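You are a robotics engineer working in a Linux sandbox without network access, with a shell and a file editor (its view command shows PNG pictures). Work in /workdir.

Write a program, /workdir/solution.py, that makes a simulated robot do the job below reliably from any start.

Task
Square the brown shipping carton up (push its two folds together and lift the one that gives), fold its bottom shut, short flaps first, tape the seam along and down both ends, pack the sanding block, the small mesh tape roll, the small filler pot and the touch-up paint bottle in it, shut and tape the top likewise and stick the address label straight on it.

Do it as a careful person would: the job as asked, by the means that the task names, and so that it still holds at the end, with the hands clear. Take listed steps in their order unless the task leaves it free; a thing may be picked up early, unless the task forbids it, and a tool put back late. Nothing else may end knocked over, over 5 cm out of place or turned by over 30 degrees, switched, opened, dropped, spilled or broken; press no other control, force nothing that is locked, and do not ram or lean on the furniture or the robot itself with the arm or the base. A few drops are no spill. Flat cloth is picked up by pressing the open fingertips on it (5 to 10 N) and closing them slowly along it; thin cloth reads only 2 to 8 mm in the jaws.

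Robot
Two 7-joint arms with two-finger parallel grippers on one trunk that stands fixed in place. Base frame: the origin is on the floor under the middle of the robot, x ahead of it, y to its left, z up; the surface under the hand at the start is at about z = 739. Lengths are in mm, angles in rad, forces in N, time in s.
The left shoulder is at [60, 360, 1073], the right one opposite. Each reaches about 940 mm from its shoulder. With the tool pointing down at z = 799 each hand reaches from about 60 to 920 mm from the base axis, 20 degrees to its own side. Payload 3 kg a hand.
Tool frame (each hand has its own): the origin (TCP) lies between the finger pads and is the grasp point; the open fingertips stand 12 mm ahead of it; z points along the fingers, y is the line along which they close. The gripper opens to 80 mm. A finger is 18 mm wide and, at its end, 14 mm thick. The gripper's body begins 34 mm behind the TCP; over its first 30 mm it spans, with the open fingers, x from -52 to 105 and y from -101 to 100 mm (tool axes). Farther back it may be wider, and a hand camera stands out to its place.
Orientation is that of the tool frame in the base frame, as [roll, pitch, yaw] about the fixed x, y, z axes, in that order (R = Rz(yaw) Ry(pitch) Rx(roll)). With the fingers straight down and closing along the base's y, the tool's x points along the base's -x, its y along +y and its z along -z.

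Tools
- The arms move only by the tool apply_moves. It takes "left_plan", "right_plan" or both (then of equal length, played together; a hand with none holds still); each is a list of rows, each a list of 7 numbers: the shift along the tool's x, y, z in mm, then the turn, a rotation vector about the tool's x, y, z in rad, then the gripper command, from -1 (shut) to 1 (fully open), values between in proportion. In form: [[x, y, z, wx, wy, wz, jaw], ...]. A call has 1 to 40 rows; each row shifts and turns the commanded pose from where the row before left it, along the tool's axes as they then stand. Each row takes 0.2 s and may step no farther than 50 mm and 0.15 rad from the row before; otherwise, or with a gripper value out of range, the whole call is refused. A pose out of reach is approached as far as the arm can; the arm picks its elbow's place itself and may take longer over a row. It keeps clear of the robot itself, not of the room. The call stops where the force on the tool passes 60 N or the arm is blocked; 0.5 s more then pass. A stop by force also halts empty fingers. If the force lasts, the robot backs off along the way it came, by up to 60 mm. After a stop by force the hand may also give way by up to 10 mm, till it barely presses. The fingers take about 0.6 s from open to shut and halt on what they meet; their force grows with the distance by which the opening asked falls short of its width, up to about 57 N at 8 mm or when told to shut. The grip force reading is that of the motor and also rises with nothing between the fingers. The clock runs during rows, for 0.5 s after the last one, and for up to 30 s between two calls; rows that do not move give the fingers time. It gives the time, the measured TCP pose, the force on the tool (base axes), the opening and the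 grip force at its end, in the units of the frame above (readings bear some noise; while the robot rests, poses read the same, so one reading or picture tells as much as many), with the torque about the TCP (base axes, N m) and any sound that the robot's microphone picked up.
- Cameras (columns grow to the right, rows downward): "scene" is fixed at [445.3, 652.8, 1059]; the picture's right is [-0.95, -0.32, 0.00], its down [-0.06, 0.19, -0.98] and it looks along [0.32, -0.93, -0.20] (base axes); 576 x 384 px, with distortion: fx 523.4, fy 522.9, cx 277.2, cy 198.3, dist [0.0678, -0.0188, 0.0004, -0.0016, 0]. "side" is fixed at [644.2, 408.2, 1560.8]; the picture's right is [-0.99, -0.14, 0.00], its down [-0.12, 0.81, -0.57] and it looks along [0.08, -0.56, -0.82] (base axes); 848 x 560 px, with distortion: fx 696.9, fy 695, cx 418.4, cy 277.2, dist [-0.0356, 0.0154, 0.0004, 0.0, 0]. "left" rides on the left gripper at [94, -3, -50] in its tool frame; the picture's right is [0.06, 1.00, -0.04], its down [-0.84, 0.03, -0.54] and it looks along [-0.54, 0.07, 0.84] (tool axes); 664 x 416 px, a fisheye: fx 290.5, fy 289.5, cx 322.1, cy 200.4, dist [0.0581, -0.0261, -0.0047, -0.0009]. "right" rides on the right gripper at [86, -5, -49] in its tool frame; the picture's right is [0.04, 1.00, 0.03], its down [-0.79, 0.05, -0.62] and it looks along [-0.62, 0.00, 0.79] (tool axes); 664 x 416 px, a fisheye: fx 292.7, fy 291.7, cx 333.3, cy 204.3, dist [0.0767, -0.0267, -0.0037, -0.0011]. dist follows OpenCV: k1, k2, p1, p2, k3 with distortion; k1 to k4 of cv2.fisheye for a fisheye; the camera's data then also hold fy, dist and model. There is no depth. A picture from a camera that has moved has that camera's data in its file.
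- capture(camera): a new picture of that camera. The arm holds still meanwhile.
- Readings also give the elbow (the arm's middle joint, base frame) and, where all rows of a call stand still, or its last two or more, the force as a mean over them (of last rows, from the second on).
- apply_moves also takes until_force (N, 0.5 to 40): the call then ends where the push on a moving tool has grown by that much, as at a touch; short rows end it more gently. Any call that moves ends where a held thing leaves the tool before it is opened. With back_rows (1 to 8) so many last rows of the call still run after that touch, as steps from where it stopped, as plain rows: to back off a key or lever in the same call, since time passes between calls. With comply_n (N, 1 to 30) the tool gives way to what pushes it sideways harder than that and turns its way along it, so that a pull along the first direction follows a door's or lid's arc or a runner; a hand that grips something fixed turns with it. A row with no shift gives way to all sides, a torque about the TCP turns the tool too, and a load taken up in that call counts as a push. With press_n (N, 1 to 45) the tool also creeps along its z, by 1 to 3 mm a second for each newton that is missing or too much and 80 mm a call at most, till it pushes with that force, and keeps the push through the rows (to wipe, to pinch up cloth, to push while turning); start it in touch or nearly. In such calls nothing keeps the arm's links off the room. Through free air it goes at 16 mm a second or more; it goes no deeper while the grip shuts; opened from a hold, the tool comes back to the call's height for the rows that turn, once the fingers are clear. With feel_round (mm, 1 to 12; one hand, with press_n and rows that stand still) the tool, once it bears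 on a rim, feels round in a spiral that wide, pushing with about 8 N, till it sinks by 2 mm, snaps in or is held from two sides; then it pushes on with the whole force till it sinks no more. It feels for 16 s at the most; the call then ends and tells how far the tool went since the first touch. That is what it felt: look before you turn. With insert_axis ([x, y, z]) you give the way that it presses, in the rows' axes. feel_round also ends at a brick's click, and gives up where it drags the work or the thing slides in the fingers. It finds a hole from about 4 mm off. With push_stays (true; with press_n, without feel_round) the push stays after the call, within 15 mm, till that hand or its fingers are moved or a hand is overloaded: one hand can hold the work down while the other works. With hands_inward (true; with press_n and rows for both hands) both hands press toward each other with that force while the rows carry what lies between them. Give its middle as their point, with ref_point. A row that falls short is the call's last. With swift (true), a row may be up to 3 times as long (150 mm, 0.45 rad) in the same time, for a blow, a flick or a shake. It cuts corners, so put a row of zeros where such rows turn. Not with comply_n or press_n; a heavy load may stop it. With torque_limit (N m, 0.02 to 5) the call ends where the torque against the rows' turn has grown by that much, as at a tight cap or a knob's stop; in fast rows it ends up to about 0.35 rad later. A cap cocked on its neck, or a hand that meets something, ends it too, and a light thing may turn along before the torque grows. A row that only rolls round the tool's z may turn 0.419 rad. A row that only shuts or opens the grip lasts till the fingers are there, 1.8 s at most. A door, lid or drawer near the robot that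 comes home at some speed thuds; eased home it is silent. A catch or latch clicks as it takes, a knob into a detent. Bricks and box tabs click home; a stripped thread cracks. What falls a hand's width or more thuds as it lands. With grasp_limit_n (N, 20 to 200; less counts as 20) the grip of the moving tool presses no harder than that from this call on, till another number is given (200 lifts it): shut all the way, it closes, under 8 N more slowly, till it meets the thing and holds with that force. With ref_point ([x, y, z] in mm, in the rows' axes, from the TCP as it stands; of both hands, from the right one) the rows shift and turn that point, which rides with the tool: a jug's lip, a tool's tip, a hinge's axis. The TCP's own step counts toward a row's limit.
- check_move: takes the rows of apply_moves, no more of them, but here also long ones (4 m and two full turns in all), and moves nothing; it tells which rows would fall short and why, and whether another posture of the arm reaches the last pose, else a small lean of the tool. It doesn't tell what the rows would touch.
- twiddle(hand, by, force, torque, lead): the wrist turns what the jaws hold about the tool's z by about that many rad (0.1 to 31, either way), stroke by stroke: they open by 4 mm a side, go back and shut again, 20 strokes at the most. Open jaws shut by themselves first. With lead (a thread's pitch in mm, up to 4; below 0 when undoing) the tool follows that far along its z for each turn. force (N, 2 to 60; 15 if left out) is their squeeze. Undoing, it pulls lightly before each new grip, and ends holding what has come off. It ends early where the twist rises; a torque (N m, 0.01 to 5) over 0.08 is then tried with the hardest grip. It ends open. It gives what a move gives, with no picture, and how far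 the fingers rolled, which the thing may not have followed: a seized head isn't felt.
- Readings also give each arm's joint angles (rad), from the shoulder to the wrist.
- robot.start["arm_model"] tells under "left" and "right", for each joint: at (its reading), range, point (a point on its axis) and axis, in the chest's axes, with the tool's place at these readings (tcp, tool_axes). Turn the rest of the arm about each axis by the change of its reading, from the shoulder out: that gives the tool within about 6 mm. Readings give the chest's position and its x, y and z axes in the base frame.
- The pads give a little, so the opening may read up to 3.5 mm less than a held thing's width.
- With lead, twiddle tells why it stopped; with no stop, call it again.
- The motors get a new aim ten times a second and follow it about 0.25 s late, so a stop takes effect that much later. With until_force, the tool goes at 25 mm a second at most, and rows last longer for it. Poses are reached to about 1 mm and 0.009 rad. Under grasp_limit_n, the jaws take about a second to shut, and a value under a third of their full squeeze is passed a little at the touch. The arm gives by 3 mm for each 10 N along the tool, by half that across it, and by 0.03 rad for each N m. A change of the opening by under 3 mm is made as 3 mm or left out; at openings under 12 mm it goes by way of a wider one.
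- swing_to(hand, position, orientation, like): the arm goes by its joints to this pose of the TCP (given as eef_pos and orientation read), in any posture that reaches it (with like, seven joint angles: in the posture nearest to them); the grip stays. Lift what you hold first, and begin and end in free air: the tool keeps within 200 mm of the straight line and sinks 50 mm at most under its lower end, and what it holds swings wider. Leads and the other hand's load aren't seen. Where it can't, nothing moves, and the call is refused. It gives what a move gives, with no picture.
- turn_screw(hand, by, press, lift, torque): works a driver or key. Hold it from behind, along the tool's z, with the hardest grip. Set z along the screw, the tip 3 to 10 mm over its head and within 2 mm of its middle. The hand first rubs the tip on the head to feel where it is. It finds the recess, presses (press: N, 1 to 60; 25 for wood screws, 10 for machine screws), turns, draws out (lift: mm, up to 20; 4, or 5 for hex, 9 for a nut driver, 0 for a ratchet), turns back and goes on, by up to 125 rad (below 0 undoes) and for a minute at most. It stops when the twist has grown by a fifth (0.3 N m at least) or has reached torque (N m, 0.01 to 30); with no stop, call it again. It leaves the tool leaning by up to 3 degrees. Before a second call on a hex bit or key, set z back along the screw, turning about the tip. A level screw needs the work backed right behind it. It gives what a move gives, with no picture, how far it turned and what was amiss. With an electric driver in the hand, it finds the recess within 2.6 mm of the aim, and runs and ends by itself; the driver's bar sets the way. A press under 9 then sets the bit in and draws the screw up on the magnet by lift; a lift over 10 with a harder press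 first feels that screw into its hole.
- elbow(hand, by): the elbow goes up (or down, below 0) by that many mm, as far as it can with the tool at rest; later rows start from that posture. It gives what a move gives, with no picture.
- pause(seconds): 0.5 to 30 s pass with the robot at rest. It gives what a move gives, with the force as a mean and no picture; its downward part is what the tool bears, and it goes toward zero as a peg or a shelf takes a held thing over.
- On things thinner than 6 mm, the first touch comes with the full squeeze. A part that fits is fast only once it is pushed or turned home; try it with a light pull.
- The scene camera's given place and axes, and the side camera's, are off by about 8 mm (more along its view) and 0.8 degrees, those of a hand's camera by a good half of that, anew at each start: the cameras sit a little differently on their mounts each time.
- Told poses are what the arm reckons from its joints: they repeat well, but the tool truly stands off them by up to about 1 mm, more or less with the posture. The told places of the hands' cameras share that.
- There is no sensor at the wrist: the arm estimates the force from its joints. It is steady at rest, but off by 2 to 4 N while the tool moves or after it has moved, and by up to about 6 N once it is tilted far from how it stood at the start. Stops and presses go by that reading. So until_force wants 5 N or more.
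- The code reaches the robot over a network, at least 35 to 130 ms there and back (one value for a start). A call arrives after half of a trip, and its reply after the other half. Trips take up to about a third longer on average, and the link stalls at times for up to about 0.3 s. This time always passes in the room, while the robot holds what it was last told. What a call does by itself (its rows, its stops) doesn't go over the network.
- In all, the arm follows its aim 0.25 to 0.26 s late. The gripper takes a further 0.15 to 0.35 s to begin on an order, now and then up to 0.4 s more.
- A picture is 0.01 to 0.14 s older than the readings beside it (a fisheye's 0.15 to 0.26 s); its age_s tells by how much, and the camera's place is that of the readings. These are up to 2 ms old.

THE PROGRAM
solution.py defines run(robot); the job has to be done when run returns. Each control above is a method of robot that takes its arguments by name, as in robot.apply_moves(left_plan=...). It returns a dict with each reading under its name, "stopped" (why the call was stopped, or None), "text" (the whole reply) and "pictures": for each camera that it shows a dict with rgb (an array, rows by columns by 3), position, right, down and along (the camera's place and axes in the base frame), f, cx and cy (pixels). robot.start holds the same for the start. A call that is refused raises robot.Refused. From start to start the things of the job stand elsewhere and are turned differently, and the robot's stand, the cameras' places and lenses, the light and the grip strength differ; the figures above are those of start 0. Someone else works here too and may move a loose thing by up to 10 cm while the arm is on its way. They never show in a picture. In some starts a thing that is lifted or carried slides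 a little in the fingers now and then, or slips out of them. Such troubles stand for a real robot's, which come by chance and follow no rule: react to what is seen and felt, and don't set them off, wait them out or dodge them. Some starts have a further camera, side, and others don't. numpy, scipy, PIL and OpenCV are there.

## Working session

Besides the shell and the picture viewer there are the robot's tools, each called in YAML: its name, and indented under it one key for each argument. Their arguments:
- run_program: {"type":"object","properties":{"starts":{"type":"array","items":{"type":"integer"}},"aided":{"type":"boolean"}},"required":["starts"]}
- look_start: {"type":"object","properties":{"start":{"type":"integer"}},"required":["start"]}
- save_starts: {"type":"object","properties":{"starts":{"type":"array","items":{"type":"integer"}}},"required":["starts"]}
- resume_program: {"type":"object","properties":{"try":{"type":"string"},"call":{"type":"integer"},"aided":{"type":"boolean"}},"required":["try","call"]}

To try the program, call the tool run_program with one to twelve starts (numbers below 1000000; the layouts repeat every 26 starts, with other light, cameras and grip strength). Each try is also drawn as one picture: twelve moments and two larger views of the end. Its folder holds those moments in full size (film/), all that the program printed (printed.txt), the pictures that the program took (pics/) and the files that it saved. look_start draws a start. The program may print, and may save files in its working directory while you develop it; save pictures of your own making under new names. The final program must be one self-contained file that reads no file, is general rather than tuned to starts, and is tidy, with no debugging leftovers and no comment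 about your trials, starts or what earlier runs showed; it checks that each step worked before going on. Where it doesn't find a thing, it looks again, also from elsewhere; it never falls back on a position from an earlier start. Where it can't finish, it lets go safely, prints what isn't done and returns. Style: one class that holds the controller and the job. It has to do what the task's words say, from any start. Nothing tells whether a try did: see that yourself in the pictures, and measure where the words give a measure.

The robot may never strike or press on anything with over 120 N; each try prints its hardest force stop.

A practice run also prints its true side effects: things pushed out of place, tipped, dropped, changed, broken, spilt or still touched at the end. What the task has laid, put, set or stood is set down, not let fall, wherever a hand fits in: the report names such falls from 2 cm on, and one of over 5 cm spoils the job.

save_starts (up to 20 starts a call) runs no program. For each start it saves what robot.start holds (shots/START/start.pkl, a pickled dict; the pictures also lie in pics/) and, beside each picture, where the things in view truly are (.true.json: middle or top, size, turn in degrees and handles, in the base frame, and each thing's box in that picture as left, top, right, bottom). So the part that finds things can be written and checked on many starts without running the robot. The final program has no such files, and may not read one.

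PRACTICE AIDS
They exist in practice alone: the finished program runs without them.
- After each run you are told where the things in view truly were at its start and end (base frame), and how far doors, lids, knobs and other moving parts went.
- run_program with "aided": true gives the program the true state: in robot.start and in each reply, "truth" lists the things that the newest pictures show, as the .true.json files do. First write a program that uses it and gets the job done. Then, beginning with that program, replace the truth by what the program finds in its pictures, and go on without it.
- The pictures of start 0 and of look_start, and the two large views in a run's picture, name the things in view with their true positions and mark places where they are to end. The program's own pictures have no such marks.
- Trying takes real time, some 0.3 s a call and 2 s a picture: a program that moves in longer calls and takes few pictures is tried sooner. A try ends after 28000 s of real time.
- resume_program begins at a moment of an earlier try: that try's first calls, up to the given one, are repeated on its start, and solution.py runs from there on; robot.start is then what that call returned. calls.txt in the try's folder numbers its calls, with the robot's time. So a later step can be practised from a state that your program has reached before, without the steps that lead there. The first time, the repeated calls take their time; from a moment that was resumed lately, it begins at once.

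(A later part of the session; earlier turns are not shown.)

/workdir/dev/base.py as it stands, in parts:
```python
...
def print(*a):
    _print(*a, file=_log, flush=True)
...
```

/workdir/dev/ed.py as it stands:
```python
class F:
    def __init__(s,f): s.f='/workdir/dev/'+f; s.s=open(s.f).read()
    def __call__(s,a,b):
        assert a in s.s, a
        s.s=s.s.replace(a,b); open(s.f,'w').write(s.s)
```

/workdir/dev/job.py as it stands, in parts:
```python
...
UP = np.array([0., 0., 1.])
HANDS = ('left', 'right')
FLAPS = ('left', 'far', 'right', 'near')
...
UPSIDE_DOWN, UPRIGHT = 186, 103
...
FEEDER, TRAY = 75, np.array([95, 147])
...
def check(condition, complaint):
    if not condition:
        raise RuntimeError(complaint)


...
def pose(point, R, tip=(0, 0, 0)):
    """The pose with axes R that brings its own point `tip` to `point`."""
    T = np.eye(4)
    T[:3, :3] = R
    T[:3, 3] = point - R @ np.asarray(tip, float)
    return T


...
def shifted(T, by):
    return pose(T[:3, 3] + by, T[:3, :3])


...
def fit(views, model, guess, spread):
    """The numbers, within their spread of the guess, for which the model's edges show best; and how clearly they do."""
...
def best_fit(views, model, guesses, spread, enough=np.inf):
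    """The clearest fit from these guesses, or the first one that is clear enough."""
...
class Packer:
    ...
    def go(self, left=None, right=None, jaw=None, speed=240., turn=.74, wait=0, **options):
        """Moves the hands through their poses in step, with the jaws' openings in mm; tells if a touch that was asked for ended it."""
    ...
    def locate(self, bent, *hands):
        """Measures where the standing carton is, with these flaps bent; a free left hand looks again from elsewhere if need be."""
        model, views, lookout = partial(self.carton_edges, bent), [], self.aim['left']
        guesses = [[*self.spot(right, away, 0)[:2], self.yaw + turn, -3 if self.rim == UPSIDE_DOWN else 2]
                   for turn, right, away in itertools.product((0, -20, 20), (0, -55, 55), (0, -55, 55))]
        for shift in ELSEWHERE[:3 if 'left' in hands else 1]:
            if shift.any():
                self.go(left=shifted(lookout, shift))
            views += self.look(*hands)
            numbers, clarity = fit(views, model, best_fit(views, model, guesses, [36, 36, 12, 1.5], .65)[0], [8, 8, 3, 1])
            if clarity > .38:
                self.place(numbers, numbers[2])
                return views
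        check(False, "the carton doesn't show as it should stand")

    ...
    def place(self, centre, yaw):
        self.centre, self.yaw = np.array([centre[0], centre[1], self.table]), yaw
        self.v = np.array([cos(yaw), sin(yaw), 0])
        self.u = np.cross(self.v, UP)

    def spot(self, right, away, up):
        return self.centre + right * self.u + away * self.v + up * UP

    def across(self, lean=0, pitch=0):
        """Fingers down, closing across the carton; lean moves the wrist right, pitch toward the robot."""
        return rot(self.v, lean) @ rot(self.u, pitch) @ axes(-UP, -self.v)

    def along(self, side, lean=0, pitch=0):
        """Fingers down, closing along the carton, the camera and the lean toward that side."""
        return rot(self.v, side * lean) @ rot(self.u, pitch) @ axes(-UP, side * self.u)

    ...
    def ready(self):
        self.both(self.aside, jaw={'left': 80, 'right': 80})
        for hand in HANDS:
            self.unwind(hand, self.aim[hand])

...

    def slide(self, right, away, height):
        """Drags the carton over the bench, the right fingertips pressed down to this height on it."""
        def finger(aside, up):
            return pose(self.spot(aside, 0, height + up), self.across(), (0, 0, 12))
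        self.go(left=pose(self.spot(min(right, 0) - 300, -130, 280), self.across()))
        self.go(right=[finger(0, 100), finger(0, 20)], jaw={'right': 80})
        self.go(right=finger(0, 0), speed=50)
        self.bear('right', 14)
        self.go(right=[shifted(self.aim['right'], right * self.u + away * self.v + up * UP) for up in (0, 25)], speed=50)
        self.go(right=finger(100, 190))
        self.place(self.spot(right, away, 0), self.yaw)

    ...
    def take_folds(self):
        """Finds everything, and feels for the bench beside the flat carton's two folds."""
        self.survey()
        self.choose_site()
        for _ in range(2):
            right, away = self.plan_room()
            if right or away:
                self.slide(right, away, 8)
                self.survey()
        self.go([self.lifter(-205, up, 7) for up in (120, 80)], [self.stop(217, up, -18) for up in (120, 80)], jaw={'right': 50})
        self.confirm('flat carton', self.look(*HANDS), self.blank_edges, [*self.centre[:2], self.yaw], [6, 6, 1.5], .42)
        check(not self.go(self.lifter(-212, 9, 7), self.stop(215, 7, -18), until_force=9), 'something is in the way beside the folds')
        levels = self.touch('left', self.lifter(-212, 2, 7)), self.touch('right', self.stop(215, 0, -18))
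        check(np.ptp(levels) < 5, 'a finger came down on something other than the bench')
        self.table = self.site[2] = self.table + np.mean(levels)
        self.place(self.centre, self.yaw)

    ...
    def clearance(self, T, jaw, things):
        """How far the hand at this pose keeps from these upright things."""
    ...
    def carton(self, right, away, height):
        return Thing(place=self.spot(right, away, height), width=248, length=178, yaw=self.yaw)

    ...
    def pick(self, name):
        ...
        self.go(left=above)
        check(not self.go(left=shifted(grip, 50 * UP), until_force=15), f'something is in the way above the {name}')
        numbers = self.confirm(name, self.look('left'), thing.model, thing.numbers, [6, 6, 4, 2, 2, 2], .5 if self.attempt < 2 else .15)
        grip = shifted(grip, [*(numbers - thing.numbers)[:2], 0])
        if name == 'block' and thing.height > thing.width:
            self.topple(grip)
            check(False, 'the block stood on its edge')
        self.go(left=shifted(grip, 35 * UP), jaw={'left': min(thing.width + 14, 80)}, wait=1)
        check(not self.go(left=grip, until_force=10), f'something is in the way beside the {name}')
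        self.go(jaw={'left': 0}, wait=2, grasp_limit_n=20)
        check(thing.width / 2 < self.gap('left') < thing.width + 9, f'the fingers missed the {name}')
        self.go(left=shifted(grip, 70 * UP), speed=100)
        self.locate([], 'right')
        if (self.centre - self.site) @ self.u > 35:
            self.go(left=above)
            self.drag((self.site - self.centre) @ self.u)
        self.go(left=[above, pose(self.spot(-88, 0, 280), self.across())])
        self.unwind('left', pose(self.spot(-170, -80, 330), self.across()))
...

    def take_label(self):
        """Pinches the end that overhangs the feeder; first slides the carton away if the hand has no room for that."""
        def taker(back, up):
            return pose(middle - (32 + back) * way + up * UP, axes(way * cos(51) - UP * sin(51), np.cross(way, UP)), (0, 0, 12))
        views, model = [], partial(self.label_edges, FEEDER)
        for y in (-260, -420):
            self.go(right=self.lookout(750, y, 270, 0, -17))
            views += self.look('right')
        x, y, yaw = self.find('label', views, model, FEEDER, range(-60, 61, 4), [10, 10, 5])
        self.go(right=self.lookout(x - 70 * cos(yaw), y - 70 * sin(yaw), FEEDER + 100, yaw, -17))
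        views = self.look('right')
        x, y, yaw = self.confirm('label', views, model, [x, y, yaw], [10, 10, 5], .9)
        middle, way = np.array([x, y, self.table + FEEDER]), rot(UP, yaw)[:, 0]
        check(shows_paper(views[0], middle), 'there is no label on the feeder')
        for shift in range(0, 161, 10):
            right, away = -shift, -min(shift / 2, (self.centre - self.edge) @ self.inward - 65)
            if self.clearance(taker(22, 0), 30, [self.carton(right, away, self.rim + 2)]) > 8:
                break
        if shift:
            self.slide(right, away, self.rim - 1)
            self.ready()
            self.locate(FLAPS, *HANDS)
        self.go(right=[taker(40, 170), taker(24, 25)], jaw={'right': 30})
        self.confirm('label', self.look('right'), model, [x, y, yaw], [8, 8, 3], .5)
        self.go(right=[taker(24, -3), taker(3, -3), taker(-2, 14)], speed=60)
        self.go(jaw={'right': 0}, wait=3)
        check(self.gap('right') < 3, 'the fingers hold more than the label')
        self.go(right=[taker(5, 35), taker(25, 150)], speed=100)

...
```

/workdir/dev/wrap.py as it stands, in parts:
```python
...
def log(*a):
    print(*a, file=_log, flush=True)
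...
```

```bash
cd /workdir && python3 - <<'EOF'
import glob,re,collections,numpy as np
D=collections.defaultdict(list)
for f in glob.glob('runs/08[1-9]*/log.txt')+glob.glob('runs/09*/log.txt'):
    step=''
    for l in open(f):
        if l.startswith('=='): step=l.split()[1]
        m=re.match(r"  (see|ODD) carton (\w+) (\(.*?\)) (?:c=(-?\d+),(-?\d+))?.*q([\d.]+)",l)
        if m:
            e=np.hypot(int(m[4]),int(m[5])) if m[4] else 0
            if e<12: D[step,m[2],m[3]].append((float(m[6]),e))
            else: print(f[5:19],l.strip())
for k,v in D.items(): v=np.array(v); print(k,len(v),np.percentile(v[:,0],[0,10,50]).round(2),'err',np.percentile(v[:,1],[50,100]).round(1))
EOF
for f in runs/08[1-9]*/log.txt runs/09*/log.txt; do a=$(sed -n '/== take_folds/,/== square/p' $f | grep -c "slide:66[0-9]\|slide:65[0-9]"); echo -n "$(basename $(dirname $f) | sed 's/start//'):$a "; done; echo; sed -n '/== take_folds/,/== fold/p' runs/093_start128/log.txt | grep -v "see\|survey" | cut -c1-120 | sed 's/  */ /g' | head -40
```

```text
093_start128/l ODD carton take_label ('left', 'right') c=173,5,52 y0 th88 q0.40
093_start128/l ODD carton labelled ('left', 'right') c=172,5,51 y0 th88 q0.35
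093_start128/l ODD carton labelled ('left', 'right') c=172,5,51 y0 th88 q0.35
093_start128/l ODD carton labelled ('left', 'right') c=172,5,51 y0 th88 q0.36
093_start128/l ODD carton labelled ('left', 'right') c=172,5,51 y0 th88 q0.35
093_start128/l ODD carton labelled ('left', 'right') c=172,5,51 y0 th88 q0.35
('fold', 'fold_short', "('left', 'right')") 31 [0.5  0.54 0.67] err [2.2 3.2]
('fold', 'fold_short', "('left',)") 62 [0.5  0.59 0.78] err [2.2 4. ]
('seal', 'shut', "('left',)") 31 [0.68 0.72 0.84] err [2.2 3.6]
('seal', 'shut', "('right',)") 31 [0.75 0.79 0.9 ] err [2.  4.5]
('seal', 'inspect_tape', "('left', 'right')") 31 [0.51 0.6  0.68] err [1.4 3.6]
('turn_over', 'turn_over', "('left', 'right')") 31 [0.53 0.71 0.8 ] err [1.4 4. ]
('pack', 'pack', "('left', 'right')") 20 [0.47 0.52 0.64] err [1.2 4.1]
('pack', 'pick', "('right',)") 196 [0.54 0.67 0.79] err [2.2 5.7]
('fold2', 'fold_short', "('left', 'right')") 25 [0.48 0.51 0.63] err [1.4 4.1]
('fold2', 'fold_short', "('left',)") 25 [0.57 0.6  0.75] err [1.4 2.8]
('seal2', 'shut', "('left',)") 29 [0.27 0.67 0.78] err [0.  1.4]
('seal2', 'shut', "('right',)") 27 [0.86 0.89 1.06] err [1.  3.6]
('seal2', 'inspect_tape', "('left', 'right')") 26 [0.22 0.62 0.72] err [1.4 9. ]
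('label', 'labelled', "('left', 'right')") 46 [0.53 0.69 0.83] err [1. 5.]
('label', 'take_label', "('left', 'right')") 12 [0.52 0.73 0.88] err [1.  3.6]
('pack', 'stow', "('left', 'right')") 97 [0.48 0.51 0.62] err [1.4 3.6]
('pack', 'drag', "('right',)") 20 [0.66 0.71 0.88] err [2.2 3.2]
('label', 'lay_label', "('left',)") 5 [0.72 0.76 0.85] err [2.2 2.2]
081_39:2 081_41:0 081_42:0 081_43:0 081_44:0 081_63:4 082_63:0 083_67:0 083_78:5 083_79:0 083_81:0 083_82:0 083_84:0 087_18206:0 087_20807:0 087_24:0 087_31211:5 088_18206:0 088_20807:0 088_24:0 088_31211:5 089_24:0 090_13:10 090_16:0 090_20807:0 090_22:0 090_31211:5 091_20807:0 093_104:5 093_111:0 093_114:0 093_119:0 093_121:0 093_128:0 
== take_folds t=0
22 take_folds:686 L -1,1,-1 R 1,3,-3 | c=0,1,7 th2 
27 take_folds:688 L 0,2,0 R -1,2,-2 | c=0,1,7 y0 tilt0 th2 
29 touch:389 L 0,1,-1 R -2,3,-2 | c=0,1,7 y0 tilt0 th2 5 (left hand): the force on the tool changed by as much as w 
31 touch:391 L 0,2,-2 R -1,3,-2 | c=0,1,7 y0 tilt0 th2 
33 touch:389 L 0,2,-2 R -1,4,-2 | c=0,1,7 y0 tilt0 th2 6 (right hand): the force on the tool changed by as much as 
35 touch:391 L 1,2,-2 R -1,2,-2 | c=0,1,7 y0 tilt0 th2 
== square t=47
37 square:704 L 0,2,-1 R 0,2,-2 | c=0,1,6 y0 tilt0 th2 
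39 square:706 L -6,0,0 R 5,3,-2 | c=0,1,6 y0 tilt0 th2 
41 square:706 L -9,1,-1 R 8,3,-3 | c=1,1,10 y0 tilt1 th2 
43 square:706 L -10,1,-1 R 8,3,-4 | c=0,1,33 y0 tilt8 th2 
45 square:706 L -14,1,-1 R 13,3,-4 | c=0,1,32 y0 tilt8 th2 
47 square:706 L -15,1,0 R 14,3,-5 | c=1,1,33 y0 tilt11 th9 
49 square:707 L -4,1,8 R 1,-2,-6 | c=-106,1,121 y0 tilt73 th76 
51 square:708 L -1,2,9 R -2,-2,-1 | c=-74,2,123 y0 tilt89 th89 
53 bear:399 L -1,2,13 R -2,-2,-1 | c=-74,2,123 y0 tilt89 th89 
55 bear:399 L -1,2,14 R -1,-2,-1 | c=-74,2,123 y0 tilt89 th89 
57 bear:399 L -2,1,17 R -1,-2,-1 | c=-73,2,123 y1 tilt89 th89 
== brace t=65
59 brace:719 L -1,3,16 R 0,-3,0 | c=-1,2,123 y0 tilt89 th89 
61 brace:720 L -1,4,15 R -2,-6,13 | c=-1,2,123 y0 tilt89 th89 
63 bear:399 L -1,4,15 R -2,-7,17 | c=-1,2,123 y0 tilt89 th89 
65 brace:723 L -3,1,-3 R -3,-6,16 | c=-1,2,123 y0 tilt89 th89 
67 brace:724 L -1,-3,-2 R -3,-5,16 | c=-1,2,123 y-9 tilt89 th89 b:97,0,0,0 
69 brace:725 L 1,0,0 R -3,-7,15 | c=-1,2,123 y0 tilt89 th89 b:48,0,0,0 
71 brace:726 L 0,0,1 R -3,-3,-2 | c=-11,2,122 y0 tilt84 th84 b:48,0,-3,0 
== steer t=86
73 steer:732 L 1,1,0 R -1,1,-2 | c=-11,2,122 y0 tilt84 th84 
75 steer:733 L 1,1,-1 R -1,1,-2 | c=-11,2,122 y0 tilt84 th84 gripr 3/59 
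77 steer:736 L 0,1,0 R -3,-1,-2 | c=-12,1,125 y0 tilt86 th84 gripr 3/60 
79 steer:737 L 0,1,0 R -2,0,-2 | c=-15,1,122 y1 tilt84 th84 
81 steer:738 L -1,2,0 R 0,2,-2 | c=-15,1,122 y1 tilt84 th84 
== stand t=98
83 tip:749 L 10,1,-3 R -4,-5,-3 | c=2,7,122 y1 tilt84 th84 
85 tip:750 L -5,1,0 R 15,-8,4 | c=5,8,123 y-4 tilt85 th85 
87 tip:752 L -3,2,-4 R 9,-4,-6 | c=0,9,145 y-24 tilt89 th89 
89 tip:754 L -3,2,-2 R 11,-5,-3 | c=-1,0,154 y0 tilt92 th90 
91 tip:755 L 10,1,-4 R -2,-5,-4 | c=1,-2,136 y2 th85 
93 tip:756 L 10,1,-2 R -2,-4,-2 | c=1,-2,136 y2 th85 
```

```bash
cd /workdir && for f in runs/0[6-9]*/log.txt; do if grep -q " slide:" $f; then echo "$(basename $(dirname $f) | sed 's/start//'): $(grep -v "  see\|  ODD" $f | awk '/^==/{s=$2} / slide:| bear:/{if($0~/slide:/)p=1; l=$0; next} p{p=0; match($0,/[cw]=[-0-9,]+/); printf "%s %s; ", s, substr($0,RSTART,RLENGTH)}')"; fi; done | tr '\n' ' ' | fold -w 220; echo; sed -n '/== take_folds/,/== square/p' runs/090_start13/log.txt | grep -v "see good" | cut -c1-100 | sed 's/  */ /g' | grep -v "see find [tb]" | head -40
```

```text
060_29: label c=1,2,52;  060_34: square ;  060_37: square ;  063_37: take_folds c=1,1,7;  071_12: label c=-1,1,53;  072_52: take_folds c=0,1,6;  072_55: label c=1,2,52;  072_60: take_folds c=-1,2,7; take_folds c=0,2,6;  
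072_61: take_folds c=-2,1,6;  072_62: take_folds c=3,2,4;  073_61: take_folds c=-2,0,5; label c=-1,2,52; label c=-1,2,52;  077_13: take_folds c=5,1,5; take_folds c=0,2,7; label c=-1,0,53;  077_16: label c=0,1,52;  079_16
: label c=-1,1,52;  081_39: take_folds c=2,1,6; label c=0,0,52;  081_42: label c=5,4,52;  081_43: label c=5,4,52;  081_63: take_folds c=-6,5,7; take_folds c=-2,2,6;  083_78: take_folds c=-1,1,5;  083_81: label c=3,2,52; 
 083_84: label c=2,2,52;  087_31211: take_folds c=-2,0,5;  088_31211: take_folds c=-1,1,4;  090_13: take_folds c=9,1,5; take_folds c=4,2,4; label c=-1,1,52;  090_16: label c=0,0,52;  090_22: label c=1,1,52;  090_31211: t
ake_folds c=-1,0,5;  091_20807: label c=9,4,52; label c=10,5,52;  093_104: take_folds c=-1,3,8;  093_114: label c=4,3,52;  093_121: label c=1,1,52;  093_128: label c=108,47,52;  
== take_folds t=0
2 survey:555 L 0,-1,2 R -1,0,0 | 
7 survey:555 L -1,1,1 R 0,1,0 | 
12 survey:555 L -1,0,0 R -2,0,1 | 
17 survey:555 L 0,0,0 R -2,0,2 | 
 see find flat carton [-0.5 -0.4 -0.3] q1.09 s0.41
22 slide:658 L 1,0,-1 R -1,-2,2 | c=0,1,5 y0 tilt0 th2 
24 slide:659 L 0,0,0 R 1,-1,0 | c=0,1,5 y0 tilt0 th2 
26 slide:660 L 0,0,0 R 0,-2,6 | c=0,1,5 y0 tilt0 th2 
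28 bear:398 L 0,0,0 R 0,-3,10 | c=0,1,5 y0 tilt0 th2 
30 bear:398 L 0,0,0 R 1,-2,11 | c=0,1,5 y0 tilt0 th2 
32 slide:662 L 0,-1,0 R -2,0,0 | c=-11,1,5 y0 tilt0 th2 
34 slide:663 L 0,1,0 R -1,-1,0 | c=-11,1,5 y0 tilt0 th2 
36 survey:555 L 0,-1,2 R -2,-1,1 | c=9,1,5 y0 tilt0 th2 
41 survey:555 L 1,0,0 R 0,0,0 | w=-75,1,0 y0 tilt0 th2 
46 survey:555 L -1,-1,0 R 1,-1,-2 | c=9,1,5 y0 tilt0 th2 
51 survey:555 L 0,1,1 R 0,0,0 | c=9,1,5 y0 tilt0 th2 
 see find flat carton [-0.8 0.6 -0.2] q1.27 s0.42
56 slide:658 L 1,1,0 R 0,0,1 | c=0,1,4 y0 tilt0 th2 
58 slide:659 L 0,0,1 R -2,1,0 | c=0,1,4 y0 tilt0 th2 
60 slide:660 L 0,0,1 R -3,-2,6 | c=0,1,4 y0 tilt0 th2 
62 bear:398 L 1,0,1 R -3,-5,11 | c=0,2,4 y0 tilt0 th2 
64 bear:398 L 0,0,1 R -3,-6,13 | c=0,2,4 y0 tilt0 th2 
66 slide:662 L 0,0,1 R -1,1,0 | c=-6,2,4 y0 tilt0 th2 
68 slide:663 L 0,0,0 R -3,-1,0 | c=-6,2,4 y0 tilt0 th2 
70 survey:555 L 0,1,0 R 0,-2,2 | c=4,2,4 y0 tilt0 th2 
75 survey:555 L -1,0,1 R -1,-1,0 | w=-81,2,-1 y0 tilt0 th2 
80 survey:555 L 0,0,1 R -2,1,1 | c=4,2,4 y0 tilt0 th2 
85 survey:555 L 0,0,0 R -1,0,1 | c=4,2,4 y0 tilt0 th2 
 see find flat carton [-0.4 -0.7 -0.2] q1.21 s0.41
90 take_folds:683 L 0,1,1 R 0,-2,0 | c=-1,0,6 y0 tilt0 th2 
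 see confirm flat carton [ 2.2 0.5 -0.2] q0.92 
95 take_folds:685 L 0,1,4 R -1,-1,2 | c=-1,0,6 y0 tilt0 th2 
97 touch:388 L 0,1,1 R -1,-1,2 | c=-1,0,6 y0 tilt0 th2 5 (left hand): the force on the tool changed
99 touch:390 L 1,1,0 R -1,-1,2 | c=-1,0,6 y0 tilt0 th2 
 see touch left -0.6 err -0.2
101 touch:388 L 0,0,0 R -1,-1,2 | c=-1,0,6 y0 tilt0 th2 6 (right hand): the force on the tool chang
103 touch:390 L 0,1,0 R -1,-1,1 | c=-1,0,6 y0 tilt0 th2 
 see touch right -0.2 err 0.2
== square t=131
```

```bash
cd /workdir/dev && PYTHONPATH=. python3 - <<'EOF'
from ed import F; rep=F('job.py')
rep("""        guesses = [[*self.spot(right, away, 0)[:2], self.yaw + turn, -3 if self.rim == UPSIDE_DOWN else 2]
                   for turn, right, away in itertools.product((0, -20, 20), (0, -55, 55), (0, -55, 55))]
""","")
rep("""            numbers, clarity = fit(views, model, best_fit(views, model, guesses, [36, 36, 12, 1.5], .65)[0], [8, 8, 3, 1])
            if clarity > .38:
                self.place(numbers, numbers[2])
                return views
""","""            for offsets, least in (((0, -55, 55), .46), ((0, -55, 55, -110, 110), .38)):
                guesses = [[*self.spot(right, away, 0)[:2], self.yaw + turn, -3 if self.rim == UPSIDE_DOWN else 2]
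                           for turn, right, away in itertools.product((0, -20, 20), offsets, offsets)]
                numbers, clarity = fit(views, model, best_fit(views, model, guesses, [36, 36, 12, 1.5], .65)[0], [8, 8, 3, 1])
                if clarity > least:
                    self.place(numbers, numbers[2])
                    return views
""")
rep("""    def slide(self, right, away, height):
        \"\"\"Drags the carton over the bench, the right fingertips pressed down to this height on it.\"\"\"
        def finger(aside, up):
            return pose(self.spot(aside, 0, height + up), self.across(), (0, 0, 12))
""","""    def slide(self, right, away):
        \"\"\"Slides the flat carton over the bench, the right fingertips pressed on it.\"\"\"
        def finger(aside, up):
            return pose(self.spot(aside, 0, 8 + up), self.across(), (0, 0, 12))
""")
rep("self.slide(right, away, 8)","self.slide(right, away)")
rep("""        for shift in range(0, 161, 10):
            right, away = -shift, -min(shift / 2, (self.centre - self.edge) @ self.inward - 65)
            if self.clearance(taker(22, 0), 30, [self.carton(right, away, self.rim + 2)]) > 8:
                break
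        if shift:
            self.slide(right, away, self.rim - 1)
            self.ready()
            self.locate(FLAPS, *HANDS)
""","""        if room(0) < 8:
            self.shove(next((left for left in range(10, 180, 5) if room(left) > 12), 180))
            check(room(0) > 5, 'the carton is in the way of the hand')
""")
rep("""        views, model = [], partial(self.label_edges, FEEDER)
""","""
        def room(left):
            return self.clearance(taker(22, 0), 30, [self.carton(-left, 0, self.rim + 2)])
        views, model = [], partial(self.label_edges, FEEDER)
""")
rep("""    def take_label(self):
""","""    def shove(self, left):
        \"\"\"Pushes the shut carton to the left, with both right fingertips on its wall.\"\"\"
        def pusher(right, up):
            return pose(self.spot(89 + right, 0, self.rim + up), self.along(1, 10), (-9, 0, 12))
        self.go(left=pose(self.spot(-300 - left, -130, 280), self.across()))
        self.go(right=[pusher(15, 100), pusher(15, 20)])
        self.go(right=[pusher(15, -36), pusher(-left, -36), pusher(15 - left, -36)], speed=50)
        self.go(right=pusher(15 - left, 150))
        self.place(self.spot(-left, 0, 0), self.yaw)
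        self.ready()
        self.locate(FLAPS, *HANDS)

    def take_label(self):
""")
rep("first slides the carton away","first pushes the carton away")
EOF
cat > extra.py <<'EOF'
    def at(self, hand):
        T = super().at(hand)
        if hand == 'right' and getattr(self, 'step', '') == 'label' and T[2, 3] < self.table + 100 and self.jaw['right'] == 0 and not hasattr(self, 'told_q'):
            self.told_q = 1; log('  Q', self.now['right_joint angles'])
        return T
EOF
cd ..; grep -B7 -A12 "LET GO" runs/093_start121/log.txt | cut -c1-170 | sed 's/  */ /g' | grep -v let_go; grep -B4 "LET GO something" runs/090_start31211/log.txt | cut -c1-170 | sed 's/  */ /g'; ./mk.py 93:128 label label
```

```text
379 pick:1007 L -1,2,2 R -2,1,0 | c=1,-1,52 y0 th88 
 see good block [ 0.1 -1.3] q0.12/0.36 s0.37/0.20
383 pick:1014 L -1,0,2 R -1,1,-1 | c=1,-1,52 y0 th88 
385 pick:1015 L -1,3,0 R -1,2,0 | c=1,-1,52 y0 th88 
 see confirm block [ 0.6 -0.1 -0.4] q0.97 
389 pick:1021 L 0,1,0 R -2,1,1 | c=1,-1,52 y0 th88 
391 pick:1022 L 0,1,2 R -2,2,1 | c=1,-1,52 y0 th88 1 (left hand): the force on the tool changed by as much as w 
LET GO something is in the way beside the block
401 ready:608 L -1,2,0 R -3,2,2 | c=1,-1,52 y0 th88 
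 see carton stow ('left', 'right') c=1,-1,52 y0 th88 q0.67
406 pick:1007 L 1,1,-1 R -2,0,2 | c=1,-1,52 y0 th88 
410 pick:1007 L 1,2,2 R -2,1,2 | c=1,-1,52 y0 th88 
414 pick:1007 L 0,2,1 R -2,2,1 | c=1,-1,52 y0 th88 
418 pick:1007 L 0,2,1 R -2,0,1 | c=1,-1,52 y0 th88 
 see good block [0.7 0.2] q0.16/0.70 s0.47/0.25
422 pick:1014 L 0,2,0 R -3,1,1 | c=1,-1,52 y0 th88 
868 pick:1007 L 0,-1,-1 R 0,1,-1 | c=2,0,52 y0 th88 
 see confirm block [ 2.1 -0.6 -0.8] q0.65 
872 pick:1010 L 1,-2,0 R 0,1,-1 | c=2,0,52 y0 th88 
874 pick:1011 L 0,-2,-2 R 0,1,-1 | c=2,0,52 y0 th88 1 (left hand): the force on the tool changed by as much as w 
LET GO something is in the way beside the block
--
907 pick:1007 L 1,0,-1 R 0,0,0 | c=2,-2,52 y0 th88 
 see confirm block [ 2.3 -0.6 -0.5] q0.63 
911 pick:1010 L 0,-2,-2 R 0,0,0 | c=2,-2,52 y0 th88 
913 pick:1011 L 0,-2,1 R 0,0,1 | c=2,-2,52 y0 th88 1 (left hand): the force on the tool changed by as much as w 
LET GO something is in the way beside the block
--
946 pick:1007 L 0,-2,0 R -1,2,0 | c=1,0,52 y0 th88 
 see confirm block [ 2.2 -0.6 -0.5] q0.67 
950 pick:1010 L -1,-1,0 R 0,2,0 | c=1,0,52 y0 th88 
952 pick:1011 L 0,-1,-1 R 0,3,0 | c=1,0,52 y0 th88 1 (left hand): the force on the tool changed by as much as w 
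LET GO something is in the way beside the block
resume 093_start128 call 527
```

```bash
cd /workdir/dev && PYTHONPATH=. python3 - <<'EOF'
from ed import F; rep=F('job.py')
rep("""        check(not self.go(left=grip, until_force=10), f'something is in the way beside the {name}')
""","""        if self.go(left=grip, until_force=10):
            short = (self.at('left') - grip)[2, 3]
            check(short < 6, f'something is in the way beside the {name}')
            grip = shifted(grip, (short + 2) * UP)
            self.go(left=grip)
""")
EOF
cd ..; ./mk.py 93:128 label label
```

```text
resume 093_start128 call 527
```

resume_program:
  try: "093_start128"
  call: 527
  aided: true

```text
start 128: the program ran to its end; ended at 812 s after 72 calls; force stops 0; side effects: none; picture: runs/094_start128/film.png
truly, at the start (base frame, mm): brown shipping carton middle [699.0, 89.0, 739.0], turned -80.0 degrees; sanding block middle [580.0, 487.0, 755.0], turned 1.0 degrees; brown shipping carton inside top [655.0, 82.0, 826.0], turned -80.0 degrees; small mesh tape roll middle [683.0, 489.0, 766.0], turned 54.0 degrees; small filler pot middle [616.0, 309.0, 770.0], turned 131.0 degrees; touch-up paint bottle middle [713.0, 340.0, 774.0], turned -151.0 degrees; address label middle [904.0, -86.0, 812.0], turned -82.0 degrees; touch-up goods board middle [647.0, 422.0, 743.0], turned -165.0 degrees; brown shipping carton left bottom flap middle [605.0, 109.0, 746.0], turned to 0.0 degrees (shut 90.0, open 0.0); brown shipping carton back bottom flap middle [636.0, -94.0, 749.0], turned to 0.0 degrees (shut 90.0, open 0.0); brown shipping carton front bottom flap middle [607.0, 73.0, 739.0], turned to 0.0 degrees (shut 90.0, open 0.0); brown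 shipping carton right bottom flap middle [646.0, -128.0, 742.0], turned to -0.0 degrees (shut 90.0, open 0.0); brown shipping carton left wall middle [693.0, 124.0, 746.0], turned to 2.0 degrees (shut 90.0, open 0.0)
truly, at the end (base frame, mm): brown shipping carton middle [681.0, 137.0, 789.0], turned -10.0 degrees; sanding block middle [675.0, 88.0, 808.0], turned 171.0 degrees; brown shipping carton inside top [666.0, 52.0, 745.0], turned -10.0 degrees; small mesh tape roll middle [605.0, 28.0, 767.0], turned 11.0 degrees; small filler pot middle [672.0, 85.0, 768.0], turned -89.0 degrees; touch-up paint bottle middle [689.0, 15.0, 774.0], turned 170.0 degrees; address label middle [662.0, 6.0, 842.0], turned -100.0 degrees; brown shipping carton back top flap middle [665.0, 7.0, 840.0], turned to 90.2 degrees (shut 90.0, open 0.0); brown shipping carton left top flap middle [592.0, 66.0, 836.0], turned to 90.0 degrees (shut 90.0, open 0.0); brown shipping carton front top flap middle [674.0, 94.0, 840.0], turned to 90.2 degrees (shut 90.0, open 0.0); brown shipping carton back wall middle [657.0, -35.0, 790.0], turned to 92.3 degrees (shut 90.0, open 0.0); brown shipping carton left wall middle [549.0, 72.0, 790.0], turned to 87.7 degrees (shut 90.0, open 0.0); brown shipping carton back bottom flap middle [665.0, 7.0, 739.0], turned to 90.0 degrees (shut 90.0, open 0.0); brown shipping carton left bottom flap middle [592.0, 66.0, 743.0], turned to 89.7 degrees (shut 90.0, open 0.0); brown shipping carton front bottom flap middle [674.0, 94.0, 739.0], turned to 90.0 degrees (shut 90.0, open 0.0); touch-up goods board middle [653.0, 420.0, 743.0], turned -166.0 degrees
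truly, parts that move: brown shipping carton left bottom flap turns from 90 (shut) to 0 (open) degrees: 0 at the start, 0 to 96.8 on the way, 89.7 at the end; brown shipping carton back bottom flap turns from 90 (shut) to 0 (open) degrees: 0 at the start, -5.6 to 90.3 on the way, 90 at the end; brown shipping carton front bottom flap turns from 90 (shut) to 0 (open) degrees: 0 at the start, -9.6 to 90.3 on the way, 90 at the end; brown shipping carton right bottom flap turns from 90 (shut) to 0 (open) degrees: -0 at the start, -0 to 92.6 on the way, 89.7 at the end; brown shipping carton left wall turns from 90 (shut) to 0 (open) degrees: 2 at the start, 2 to 90.4 on the way, 87.7 at the end; brown shipping carton left top flap turns from 90 (shut) to 0 (open) degrees: 0 at the start, 0 to 90.5 on the way, 90 at the end; brown shipping carton front top flap turns from 90 (shut) to 0 (open) degrees: 0 at the start, -1.9 to 90.3 on the way, 90.2 at the end; brown shipping carton back wall turns from 90 (shut) to 0 (open) degrees: 178 at the start, 89.6 to 178 on the way, 92.3 at the end
The label sits 2 mm from the middle of the flap, turned by 0.2 degrees.
```

```bash
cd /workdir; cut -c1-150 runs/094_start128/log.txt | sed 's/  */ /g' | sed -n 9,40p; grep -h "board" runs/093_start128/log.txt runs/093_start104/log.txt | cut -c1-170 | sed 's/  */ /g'
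```

```text
545 take_label:1104 L 1,1,0 R -2,0,-3 | c=-1,1,51 y0 th88 
 see confirm label [-1.5 0.4 -0.2] q1.60 
549 shove:1084 L -1,1,0 R -1,-1,-3 | c=-1,1,51 y0 th88 
551 shove:1085 L 0,0,2 R -1,-2,-2 | c=-1,1,51 y0 th88 
553 shove:1086 L 0,1,1 R -2,-1,-3 | c=-123,1,52 y0 th88 pot -157,-1,30 t0 bottle -91,27,36 t7 roll -89,-58,29 t0 block -160,1,70 t0 
555 shove:1087 L 0,2,1 R 0,-1,-2 | c=-123,1,52 y0 th88 
557 ready:609 L 0,1,0 R -2,1,-3 | c=2,1,52 y0 th88 
 see carton shove ('left', 'right') c=-1,0,52 y0 th88 q0.93
562 take_label:1112 L 0,2,0 R -3,1,-3 | c=-1,0,52 y0 th88 
 see confirm label [-1.7 -0. -0.4] q1.59 
566 take_label:1114 L 0,2,0 R -4,2,-1 | c=-1,0,52 y0 th88 label 91,257,83 t0 y18 
 Q [0.147, 1.105, 0.209, 1.182, -0.904, 0.267, -0.721]
568 take_label:1115 L 0,2,0 R -4,2,0 | c=-1,0,52 y0 th88 label 90,262,89 t0 y18 
570 take_label:1117 L 0,2,0 R -1,2,-4 | c=-1,0,52 y0 th88 label 103,217,192 t59 y18 
 see carton lay_label ('left',) c=-1,0,52 y0 th88 q0.80
574 lay_label:1127 L 1,1,-1 R -4,3,-2 | c=-1,0,52 y0 th88 label 44,25,201 t56 y0 
576 lay_label:1128 L 4,1,-1 R -4,2,-2 | c=-1,0,52 y0 th88 label 43,23,161 t59 y0 
578 lay_label:1129 L 3,1,-1 R -3,2,-2 | c=-1,0,52 y0 th88 label 44,8,123 t14 y0 
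580 lay_label:1130 L 4,-3,9 R -4,4,-3 | c=-1,0,52 y0 th88 
582 lay_label:1132 L 4,-3,9 R -4,2,-2 | c=-1,0,52 y0 th88 label 43,5,121 t17 y0 
584 lay_label:1133 L 3,-2,9 R -3,2,-4 | c=-1,0,51 y0 th88 label 44,1,106 t5 y0 
586 lay_label:1134 L 5,2,-1 R -4,1,-2 | c=-1,0,51 y0 th88 label 44,1,104 t0 y0 
588 ready:609 L 0,2,0 R -1,0,-2 | c=-1,0,51 y0 th88 
 see carton labelled ('left', 'right') c=-1,0,51 y0 th88 q0.85
593 press_label:1139 L 0,0,2 R -1,1,-2 | c=-1,0,51 y0 th88 
595 press_label:1140 L -1,1,1 R 0,-1,-3 | c=-1,0,52 y0 th88 
597 press_label:1141 L -1,1,0 R -1,1,-4 | c=-1,0,52 y0 th88 
 see confirm label [-1.1 0.2 -0.2] q1.50 
397 pick:1023 L 0,2,3 R -1,1,-2 | c=-1,-1,51 y0 th88 board -485,-75,5 t0 gripl 43/16 
420 pick:1023 L -4,-2,3 R -1,0,2 | c=1,1,52 y0 th89 board -257,86,6 t0 gripl 46/18 
```

```bash
cd /workdir; ./mk.py - take_folds label; cp dev/job.py dev/job_094.py
```

```text
(no output)
```

run_program:
  starts: [276,273,267,263,272,282,268,269,279,280,281,285]
  aided: true

```text
start 276: the program ran to its end; ended at 748 s after 600 calls; force stops 0; side effects: none; picture: runs/095_start276/film.png
truly, at the start (base frame, mm): brown shipping carton middle [743.0, 10.0, 742.0], turned -110.0 degrees; sanding block middle [780.0, 343.0, 758.0], turned -92.0 degrees; brown shipping carton inside top [701.0, 25.0, 828.0], turned -110.0 degrees; small mesh tape roll middle [607.0, 277.0, 770.0], turned 98.0 degrees; small filler pot middle [737.0, 245.0, 770.0], turned 93.0 degrees; touch-up paint bottle middle [637.0, 363.0, 777.0], turned -168.0 degrees; address label middle [893.0, -174.0, 815.0], turned -81.0 degrees; touch-up goods board middle [703.0, 314.0, 745.0], turned 82.0 degrees; brown shipping carton back bottom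 flap middle [597.0, -119.0, 751.0], turned to 0.0 degrees (shut 90.0, open 0.0); brown shipping carton back wall middle [686.0, -150.0, 751.0], turned to 178.0 degrees (shut 90.0, open 0.0); brown shipping carton right bottom flap middle [589.0, -153.0, 745.0], turned to -0.0 degrees (shut 90.0, open 0.0); brown shipping carton left bottom flap middle [670.0, 73.0, 749.0], turned to 0.0 degrees (shut 90.0, open 0.0); brown shipping carton right wall middle [674.0, -183.0, 745.0], turned to 2.0 degrees (shut 90.0, open 0.0); brown shipping carton front bottom flap middle [655.0, 41.0, 742.0], turned to 0.0 degrees (shut 90.0, open 0.0); brown shipping carton back top flap middle [774.0, -182.0, 751.0], turned to 0.0 degrees (shut 90.0, open 0.0); brown shipping carton right top flap middle [759.0, -214.0, 745.0], turned to -0.0 degrees (shut 90.0, open 0.0)
truly, at the end (base frame, mm): brown shipping carton middle [675.0, 42.0, 792.0], turned -11.0 degrees; sanding block middle [667.0, -10.0, 810.0], turned -11.0 degrees; brown shipping carton inside top [658.0, -43.0, 748.0], turned -11.0 degrees; small mesh tape roll middle [599.0, -66.0, 771.0], turned 60.0 degrees; small filler pot middle [667.0, -9.0, 768.0], turned -126.0 degrees; touch-up paint bottle middle [681.0, -80.0, 777.0], turned 154.0 degrees; address label middle [655.0, -86.0, 845.0], turned -101.0 degrees; brown shipping carton back top flap middle [656.0, -87.0, 843.0], turned to 90.2 degrees (shut 90.0, open 0.0); brown shipping carton left top flap middle [584.0, -27.0, 839.0], turned to 90.0 degrees (shut 90.0, open 0.0); brown shipping carton front top flap middle [667.0, 0.0, 843.0], turned to 90.2 degrees (shut 90.0, open 0.0); brown shipping carton right top flap middle [738.0, -61.0, 839.0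], turned to 90.0 degrees (shut 90.0, open 0.0); brown shipping carton back wall middle [647.0, -130.0, 792.0], turned to 92.3 degrees (shut 90.0, open 0.0); brown shipping carton left wall middle [542.0, -20.0, 792.0], turned to 87.7 degrees (shut 90.0, open 0.0); brown shipping carton left bottom flap middle [584.0, -27.0, 745.0], turned to 89.7 degrees (shut 90.0, open 0.0); brown shipping carton back bottom flap middle [656.0, -87.0, 742.0], turned to 90.0 degrees (shut 90.0, open 0.0); brown shipping carton right wall middle [781.0, -68.0, 792.0], turned to 87.7 degrees (shut 90.0, open 0.0)
truly, parts that move: brown shipping carton back bottom flap turns from 90 (shut) to 0 (open) degrees: 0 at the start, 0 to 90.3 on the way, 90 at the end; brown shipping carton back wall turns from 90 (shut) to 0 (open) degrees: 178 at the start, 89.5 to 178 on the way, 92.3 at the end; brown shipping carton right bottom flap turns from 90 (shut) to 0 (open) degrees: -0 at the start, -0.1 to 93.3 on the way, 89.7 at the end; brown shipping carton left bottom flap turns from 90 (shut) to 0 (open) degrees: 0 at the start, 0 to 96.6 on the way, 89.7 at the end; brown shipping carton right wall turns from 90 (shut) to 0 (open) degrees: 2 at the start, 2 to 90.5 on the way, 87.7 at the end; brown shipping carton front bottom flap turns from 90 (shut) to 0 (open) degrees: 0 at the start, -3.7 to 90.3 on the way, 90 at the end; brown shipping carton back top flap turns from 90 (shut) to 0 (open) degrees: 0 at the start, 0 to 90.3 on the way, 90.2 at the end; brown shipping carton right top flap turns from 90 (shut) to 0 (open) degrees: -0 at the start, -0 to 91.6 on the way, 90 at the end
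The label sits 1 mm from the middle of the flap, turned by 0.0 degrees.

start 273: the program ran to its end; ended at 819 s after 636 calls; force stops 0; side effects: none; picture: runs/095_start273/film.png
truly, at the start (base frame, mm): brown shipping carton middle [703.0, -83.0, 740.0], turned -79.0 degrees; sanding block middle [781.0, 278.0, 758.0], turned 83.0 degrees; brown shipping carton inside top [659.0, -91.0, 827.0], turned -79.0 degrees; small mesh tape roll middle [796.0, 168.0, 767.0], turned -168.0 degrees; small filler pot middle [611.0, 196.0, 769.0], turned -165.0 degrees; touch-up paint bottle middle [645.0, 255.0, 774.0], turned 85.0 degrees; address label middle [934.0, -241.0, 814.0], turned -89.0 degrees; brown shipping carton back bottom flap middle [643.0, -268.0, 750.0], turned to 0.0 degrees (shut 90.0, open 0.0); brown shipping carton right bottom flap middle [654.0, -301.0, 743.0], turned to -0.0 degrees (shut 90.0, open 0.0); brown shipping carton front bottom flap middle [611.0, -101.0, 740.0], turned to 0.0 degrees (shut 90.0, open 0.0); brown shipping carton left bottom flap middle [608.0, -66.0, 747.0], turned to 0.0 degrees (shut 90.0, open 0.0); brown shipping carton back wall middle [736.0, -250.0, 750.0], turned to 178.0 degrees (shut 90.0, open 0.0); brown shipping carton right wall middle [742.0, -284.0, 743.0], turned to 2.0 degrees (shut 90.0, open 0.0); brown shipping carton left wall middle [696.0, -48.0, 747.0], turned to 2.0 degrees (shut 90.0, open 0.0); brown shipping carton back top flap middle [828.0, -232.0, 750.0], turned to 0.0 degrees (shut 90.0, open 0.0); brown shipping carton right top flap middle [831.0, -267.0, 743.0], turned to -0.0 degrees (shut 90.0, open 0.0)
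truly, at the end (base frame, mm): brown shipping carton middle [668.0, -3.0, 791.0], turned -11.0 degrees; sanding block middle [657.0, -57.0, 810.0], turned 169.0 degrees; brown shipping carton inside top [652.0, -89.0, 746.0], turned -11.0 degrees; small mesh tape roll middle [587.0, -113.0, 768.0], turned 155.0 degrees; small filler pot middle [659.0, -56.0, 767.0], turned -26.0 degrees; touch-up paint bottle middle [671.0, -128.0, 773.0], turned 68.0 degrees; address label middle [650.0, -134.0, 843.0], turned -101.0 degrees; brown shipping carton back top flap middle [650.0, -133.0, 841.0], turned to 90.2 degrees (shut 90.0, open 0.0); brown shipping carton left top flap middle [578.0, -73.0, 838.0], turned to 90.0 degrees (shut 90.0, open 0.0); brown shipping carton front top flap middle [660.0, -46.0, 841.0], turned to 90.2 degrees (shut 90.0, open 0.0); brown shipping carton right top flap middle [732.0, -106.0, 838.0], turned to 90.0 degrees (shut 90.0, open 0.0); brown shipping carton back wall middle [642.0, -175.0, 791.0], turned to 92.3 degrees (shut 90.0, open 0.0); brown shipping carton left wall middle [535.0, -66.0, 791.0], turned to 87.7 degrees (shut 90.0, open 0.0); brown shipping carton back bottom flap middle [650.0, -133.0, 740.0], turned to 90.0 degrees (shut 90.0, open 0.0); brown shipping carton left bottom flap middle [578.0, -73.0, 744.0], turned to 89.7 degrees (shut 90.0, open 0.0); brown shipping carton right wall middle [774.0, -112.0, 791.0], turned to 87.7 degrees (shut 90.0, open 0.0)
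truly, parts that move: brown shipping carton back bottom flap turns from 90 (shut) to 0 (open) degrees: 0 at the start, -0.1 to 90.3 on the way, 90 at the end; brown shipping carton right bottom flap turns from 90 (shut) to 0 (open) degrees: -0 at the start, -0 to 92.2 on the way, 89.7 at the end; brown shipping carton front bottom flap turns from 90 (shut) to 0 (open) degrees: 0 at the start, -3.8 to 90.3 on the way, 90 at the end; brown shipping carton left bottom flap turns from 90 (shut) to 0 (open) degrees: 0 at the start, 0 to 94.5 on the way, 89.7 at the end; brown shipping carton back wall turns from 90 (shut) to 0 (open) degrees: 178 at the start, 89.9 to 178 on the way, 92.3 at the end; brown shipping carton right wall turns from 90 (shut) to 0 (open) degrees: 2 at the start, 2 to 90.1 on the way, 87.7 at the end; brown shipping carton left wall turns from 90 (shut) to 0 (open) degrees: 2 at the start, 2 to 90.1 on the way, 87.7 at the end; brown shipping carton back top flap turns from 90 (shut) to 0 (open) degrees: 0 at the start, -0.1 to 90.3 on the way, 90.2 at the end
The label sits 2 mm from the middle of the flap, turned by 0.5 degrees.

start 267: the program ran to its end; ended at 1098 s after 895 calls; force stops 0; side effects: none; picture: runs/095_start267/film.png
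truly, at the start (base frame, mm): brown shipping carton middle [716.0, -37.0, 740.0], turned -80.0 degrees; sanding block middle [647.0, 234.0, 759.0], turned 127.0 degrees; brown shipping carton inside top [672.0, -44.0, 827.0], turned -80.0 degrees; small mesh tape roll middle [752.0, 323.0, 768.0], turned -20.0 degrees; small filler pot middle [765.0, 240.0, 773.0], turned 167.0 degrees; touch-up paint bottle middle [612.0, 323.0, 774.0], turned 98.0 degrees; address label middle [955.0, -223.0, 814.0], turned -77.0 degrees; brown shipping carton back bottom flap middle [652.0, -220.0, 750.0], turned to 0.0 degrees (shut 90.0, open 0.0); brown shipping carton right bottom flap middle [662.0, -254.0, 743.0], turned to -0.0 degrees (shut 90.0, open 0.0); brown shipping carton front bottom flap middle [623.0, -53.0, 740.0], turned to 0.0 degrees (shut 90.0, open 0.0); brown shipping carton left bottom flap middle [621.0, -17.0, 747.0], turned to 0.0 degrees (shut 90.0, open 0.0); touch-up goods board middle [690.0, 279.0, 745.0], turned -84.0 degrees; brown shipping carton back wall middle [745.0, -204.0, 750.0], turned to 178.0 degrees (shut 90.0, open 0.0); brown shipping carton right wall middle [751.0, -239.0, 743.0], turned to 2.0 degrees (shut 90.0, open 0.0); brown shipping carton left wall middle [710.0, -2.0, 747.0], turned to 2.0 degrees (shut 90.0, open 0.0)
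truly, at the end (base frame, mm): brown shipping carton middle [663.0, -32.0, 791.0], turned -11.0 degrees; sanding block middle [654.0, -84.0, 812.0], turned -10.0 degrees; brown shipping carton inside top [646.0, -117.0, 746.0], turned -11.0 degrees; small mesh tape roll middle [585.0, -139.0, 768.0], turned -57.0 degrees; small filler pot middle [653.0, -84.0, 770.0], turned -54.0 degrees; touch-up paint bottle middle [667.0, -154.0, 774.0], turned 59.0 degrees; address label middle [644.0, -159.0, 844.0], turned -102.0 degrees; brown shipping carton back top flap middle [644.0, -161.0, 842.0], turned to 90.2 degrees (shut 90.0, open 0.0); brown shipping carton left top flap middle [572.0, -101.0, 838.0], turned to 90.0 degrees (shut 90.0, open 0.0); brown shipping carton front top flap middle [655.0, -74.0, 842.0], turned to 90.2 degrees (shut 90.0, open 0.0); brown shipping carton back wall middle [636.0, -203.0, 791.0], turned to 92.3 degrees (shut 90.0, open 0.0); brown shipping carton left wall middle [530.0, -94.0, 791.0], turned to 87.7 degrees (shut 90.0, open 0.0); brown shipping carton left bottom flap middle [572.0, -101.0, 744.0], turned to 89.7 degrees (shut 90.0, open 0.0); brown shipping carton back bottom flap middle [644.0, -161.0, 740.0], turned to 90.0 degrees (shut 90.0, open 0.0); brown shipping carton right wall middle [769.0, -141.0, 791.0], turned to 87.7 degrees (shut 90.0, open 0.0); brown shipping carton front bottom flap middle [655.0, -74.0, 740.0], turned to 90.0 degrees (shut 90.0, open 0.0)
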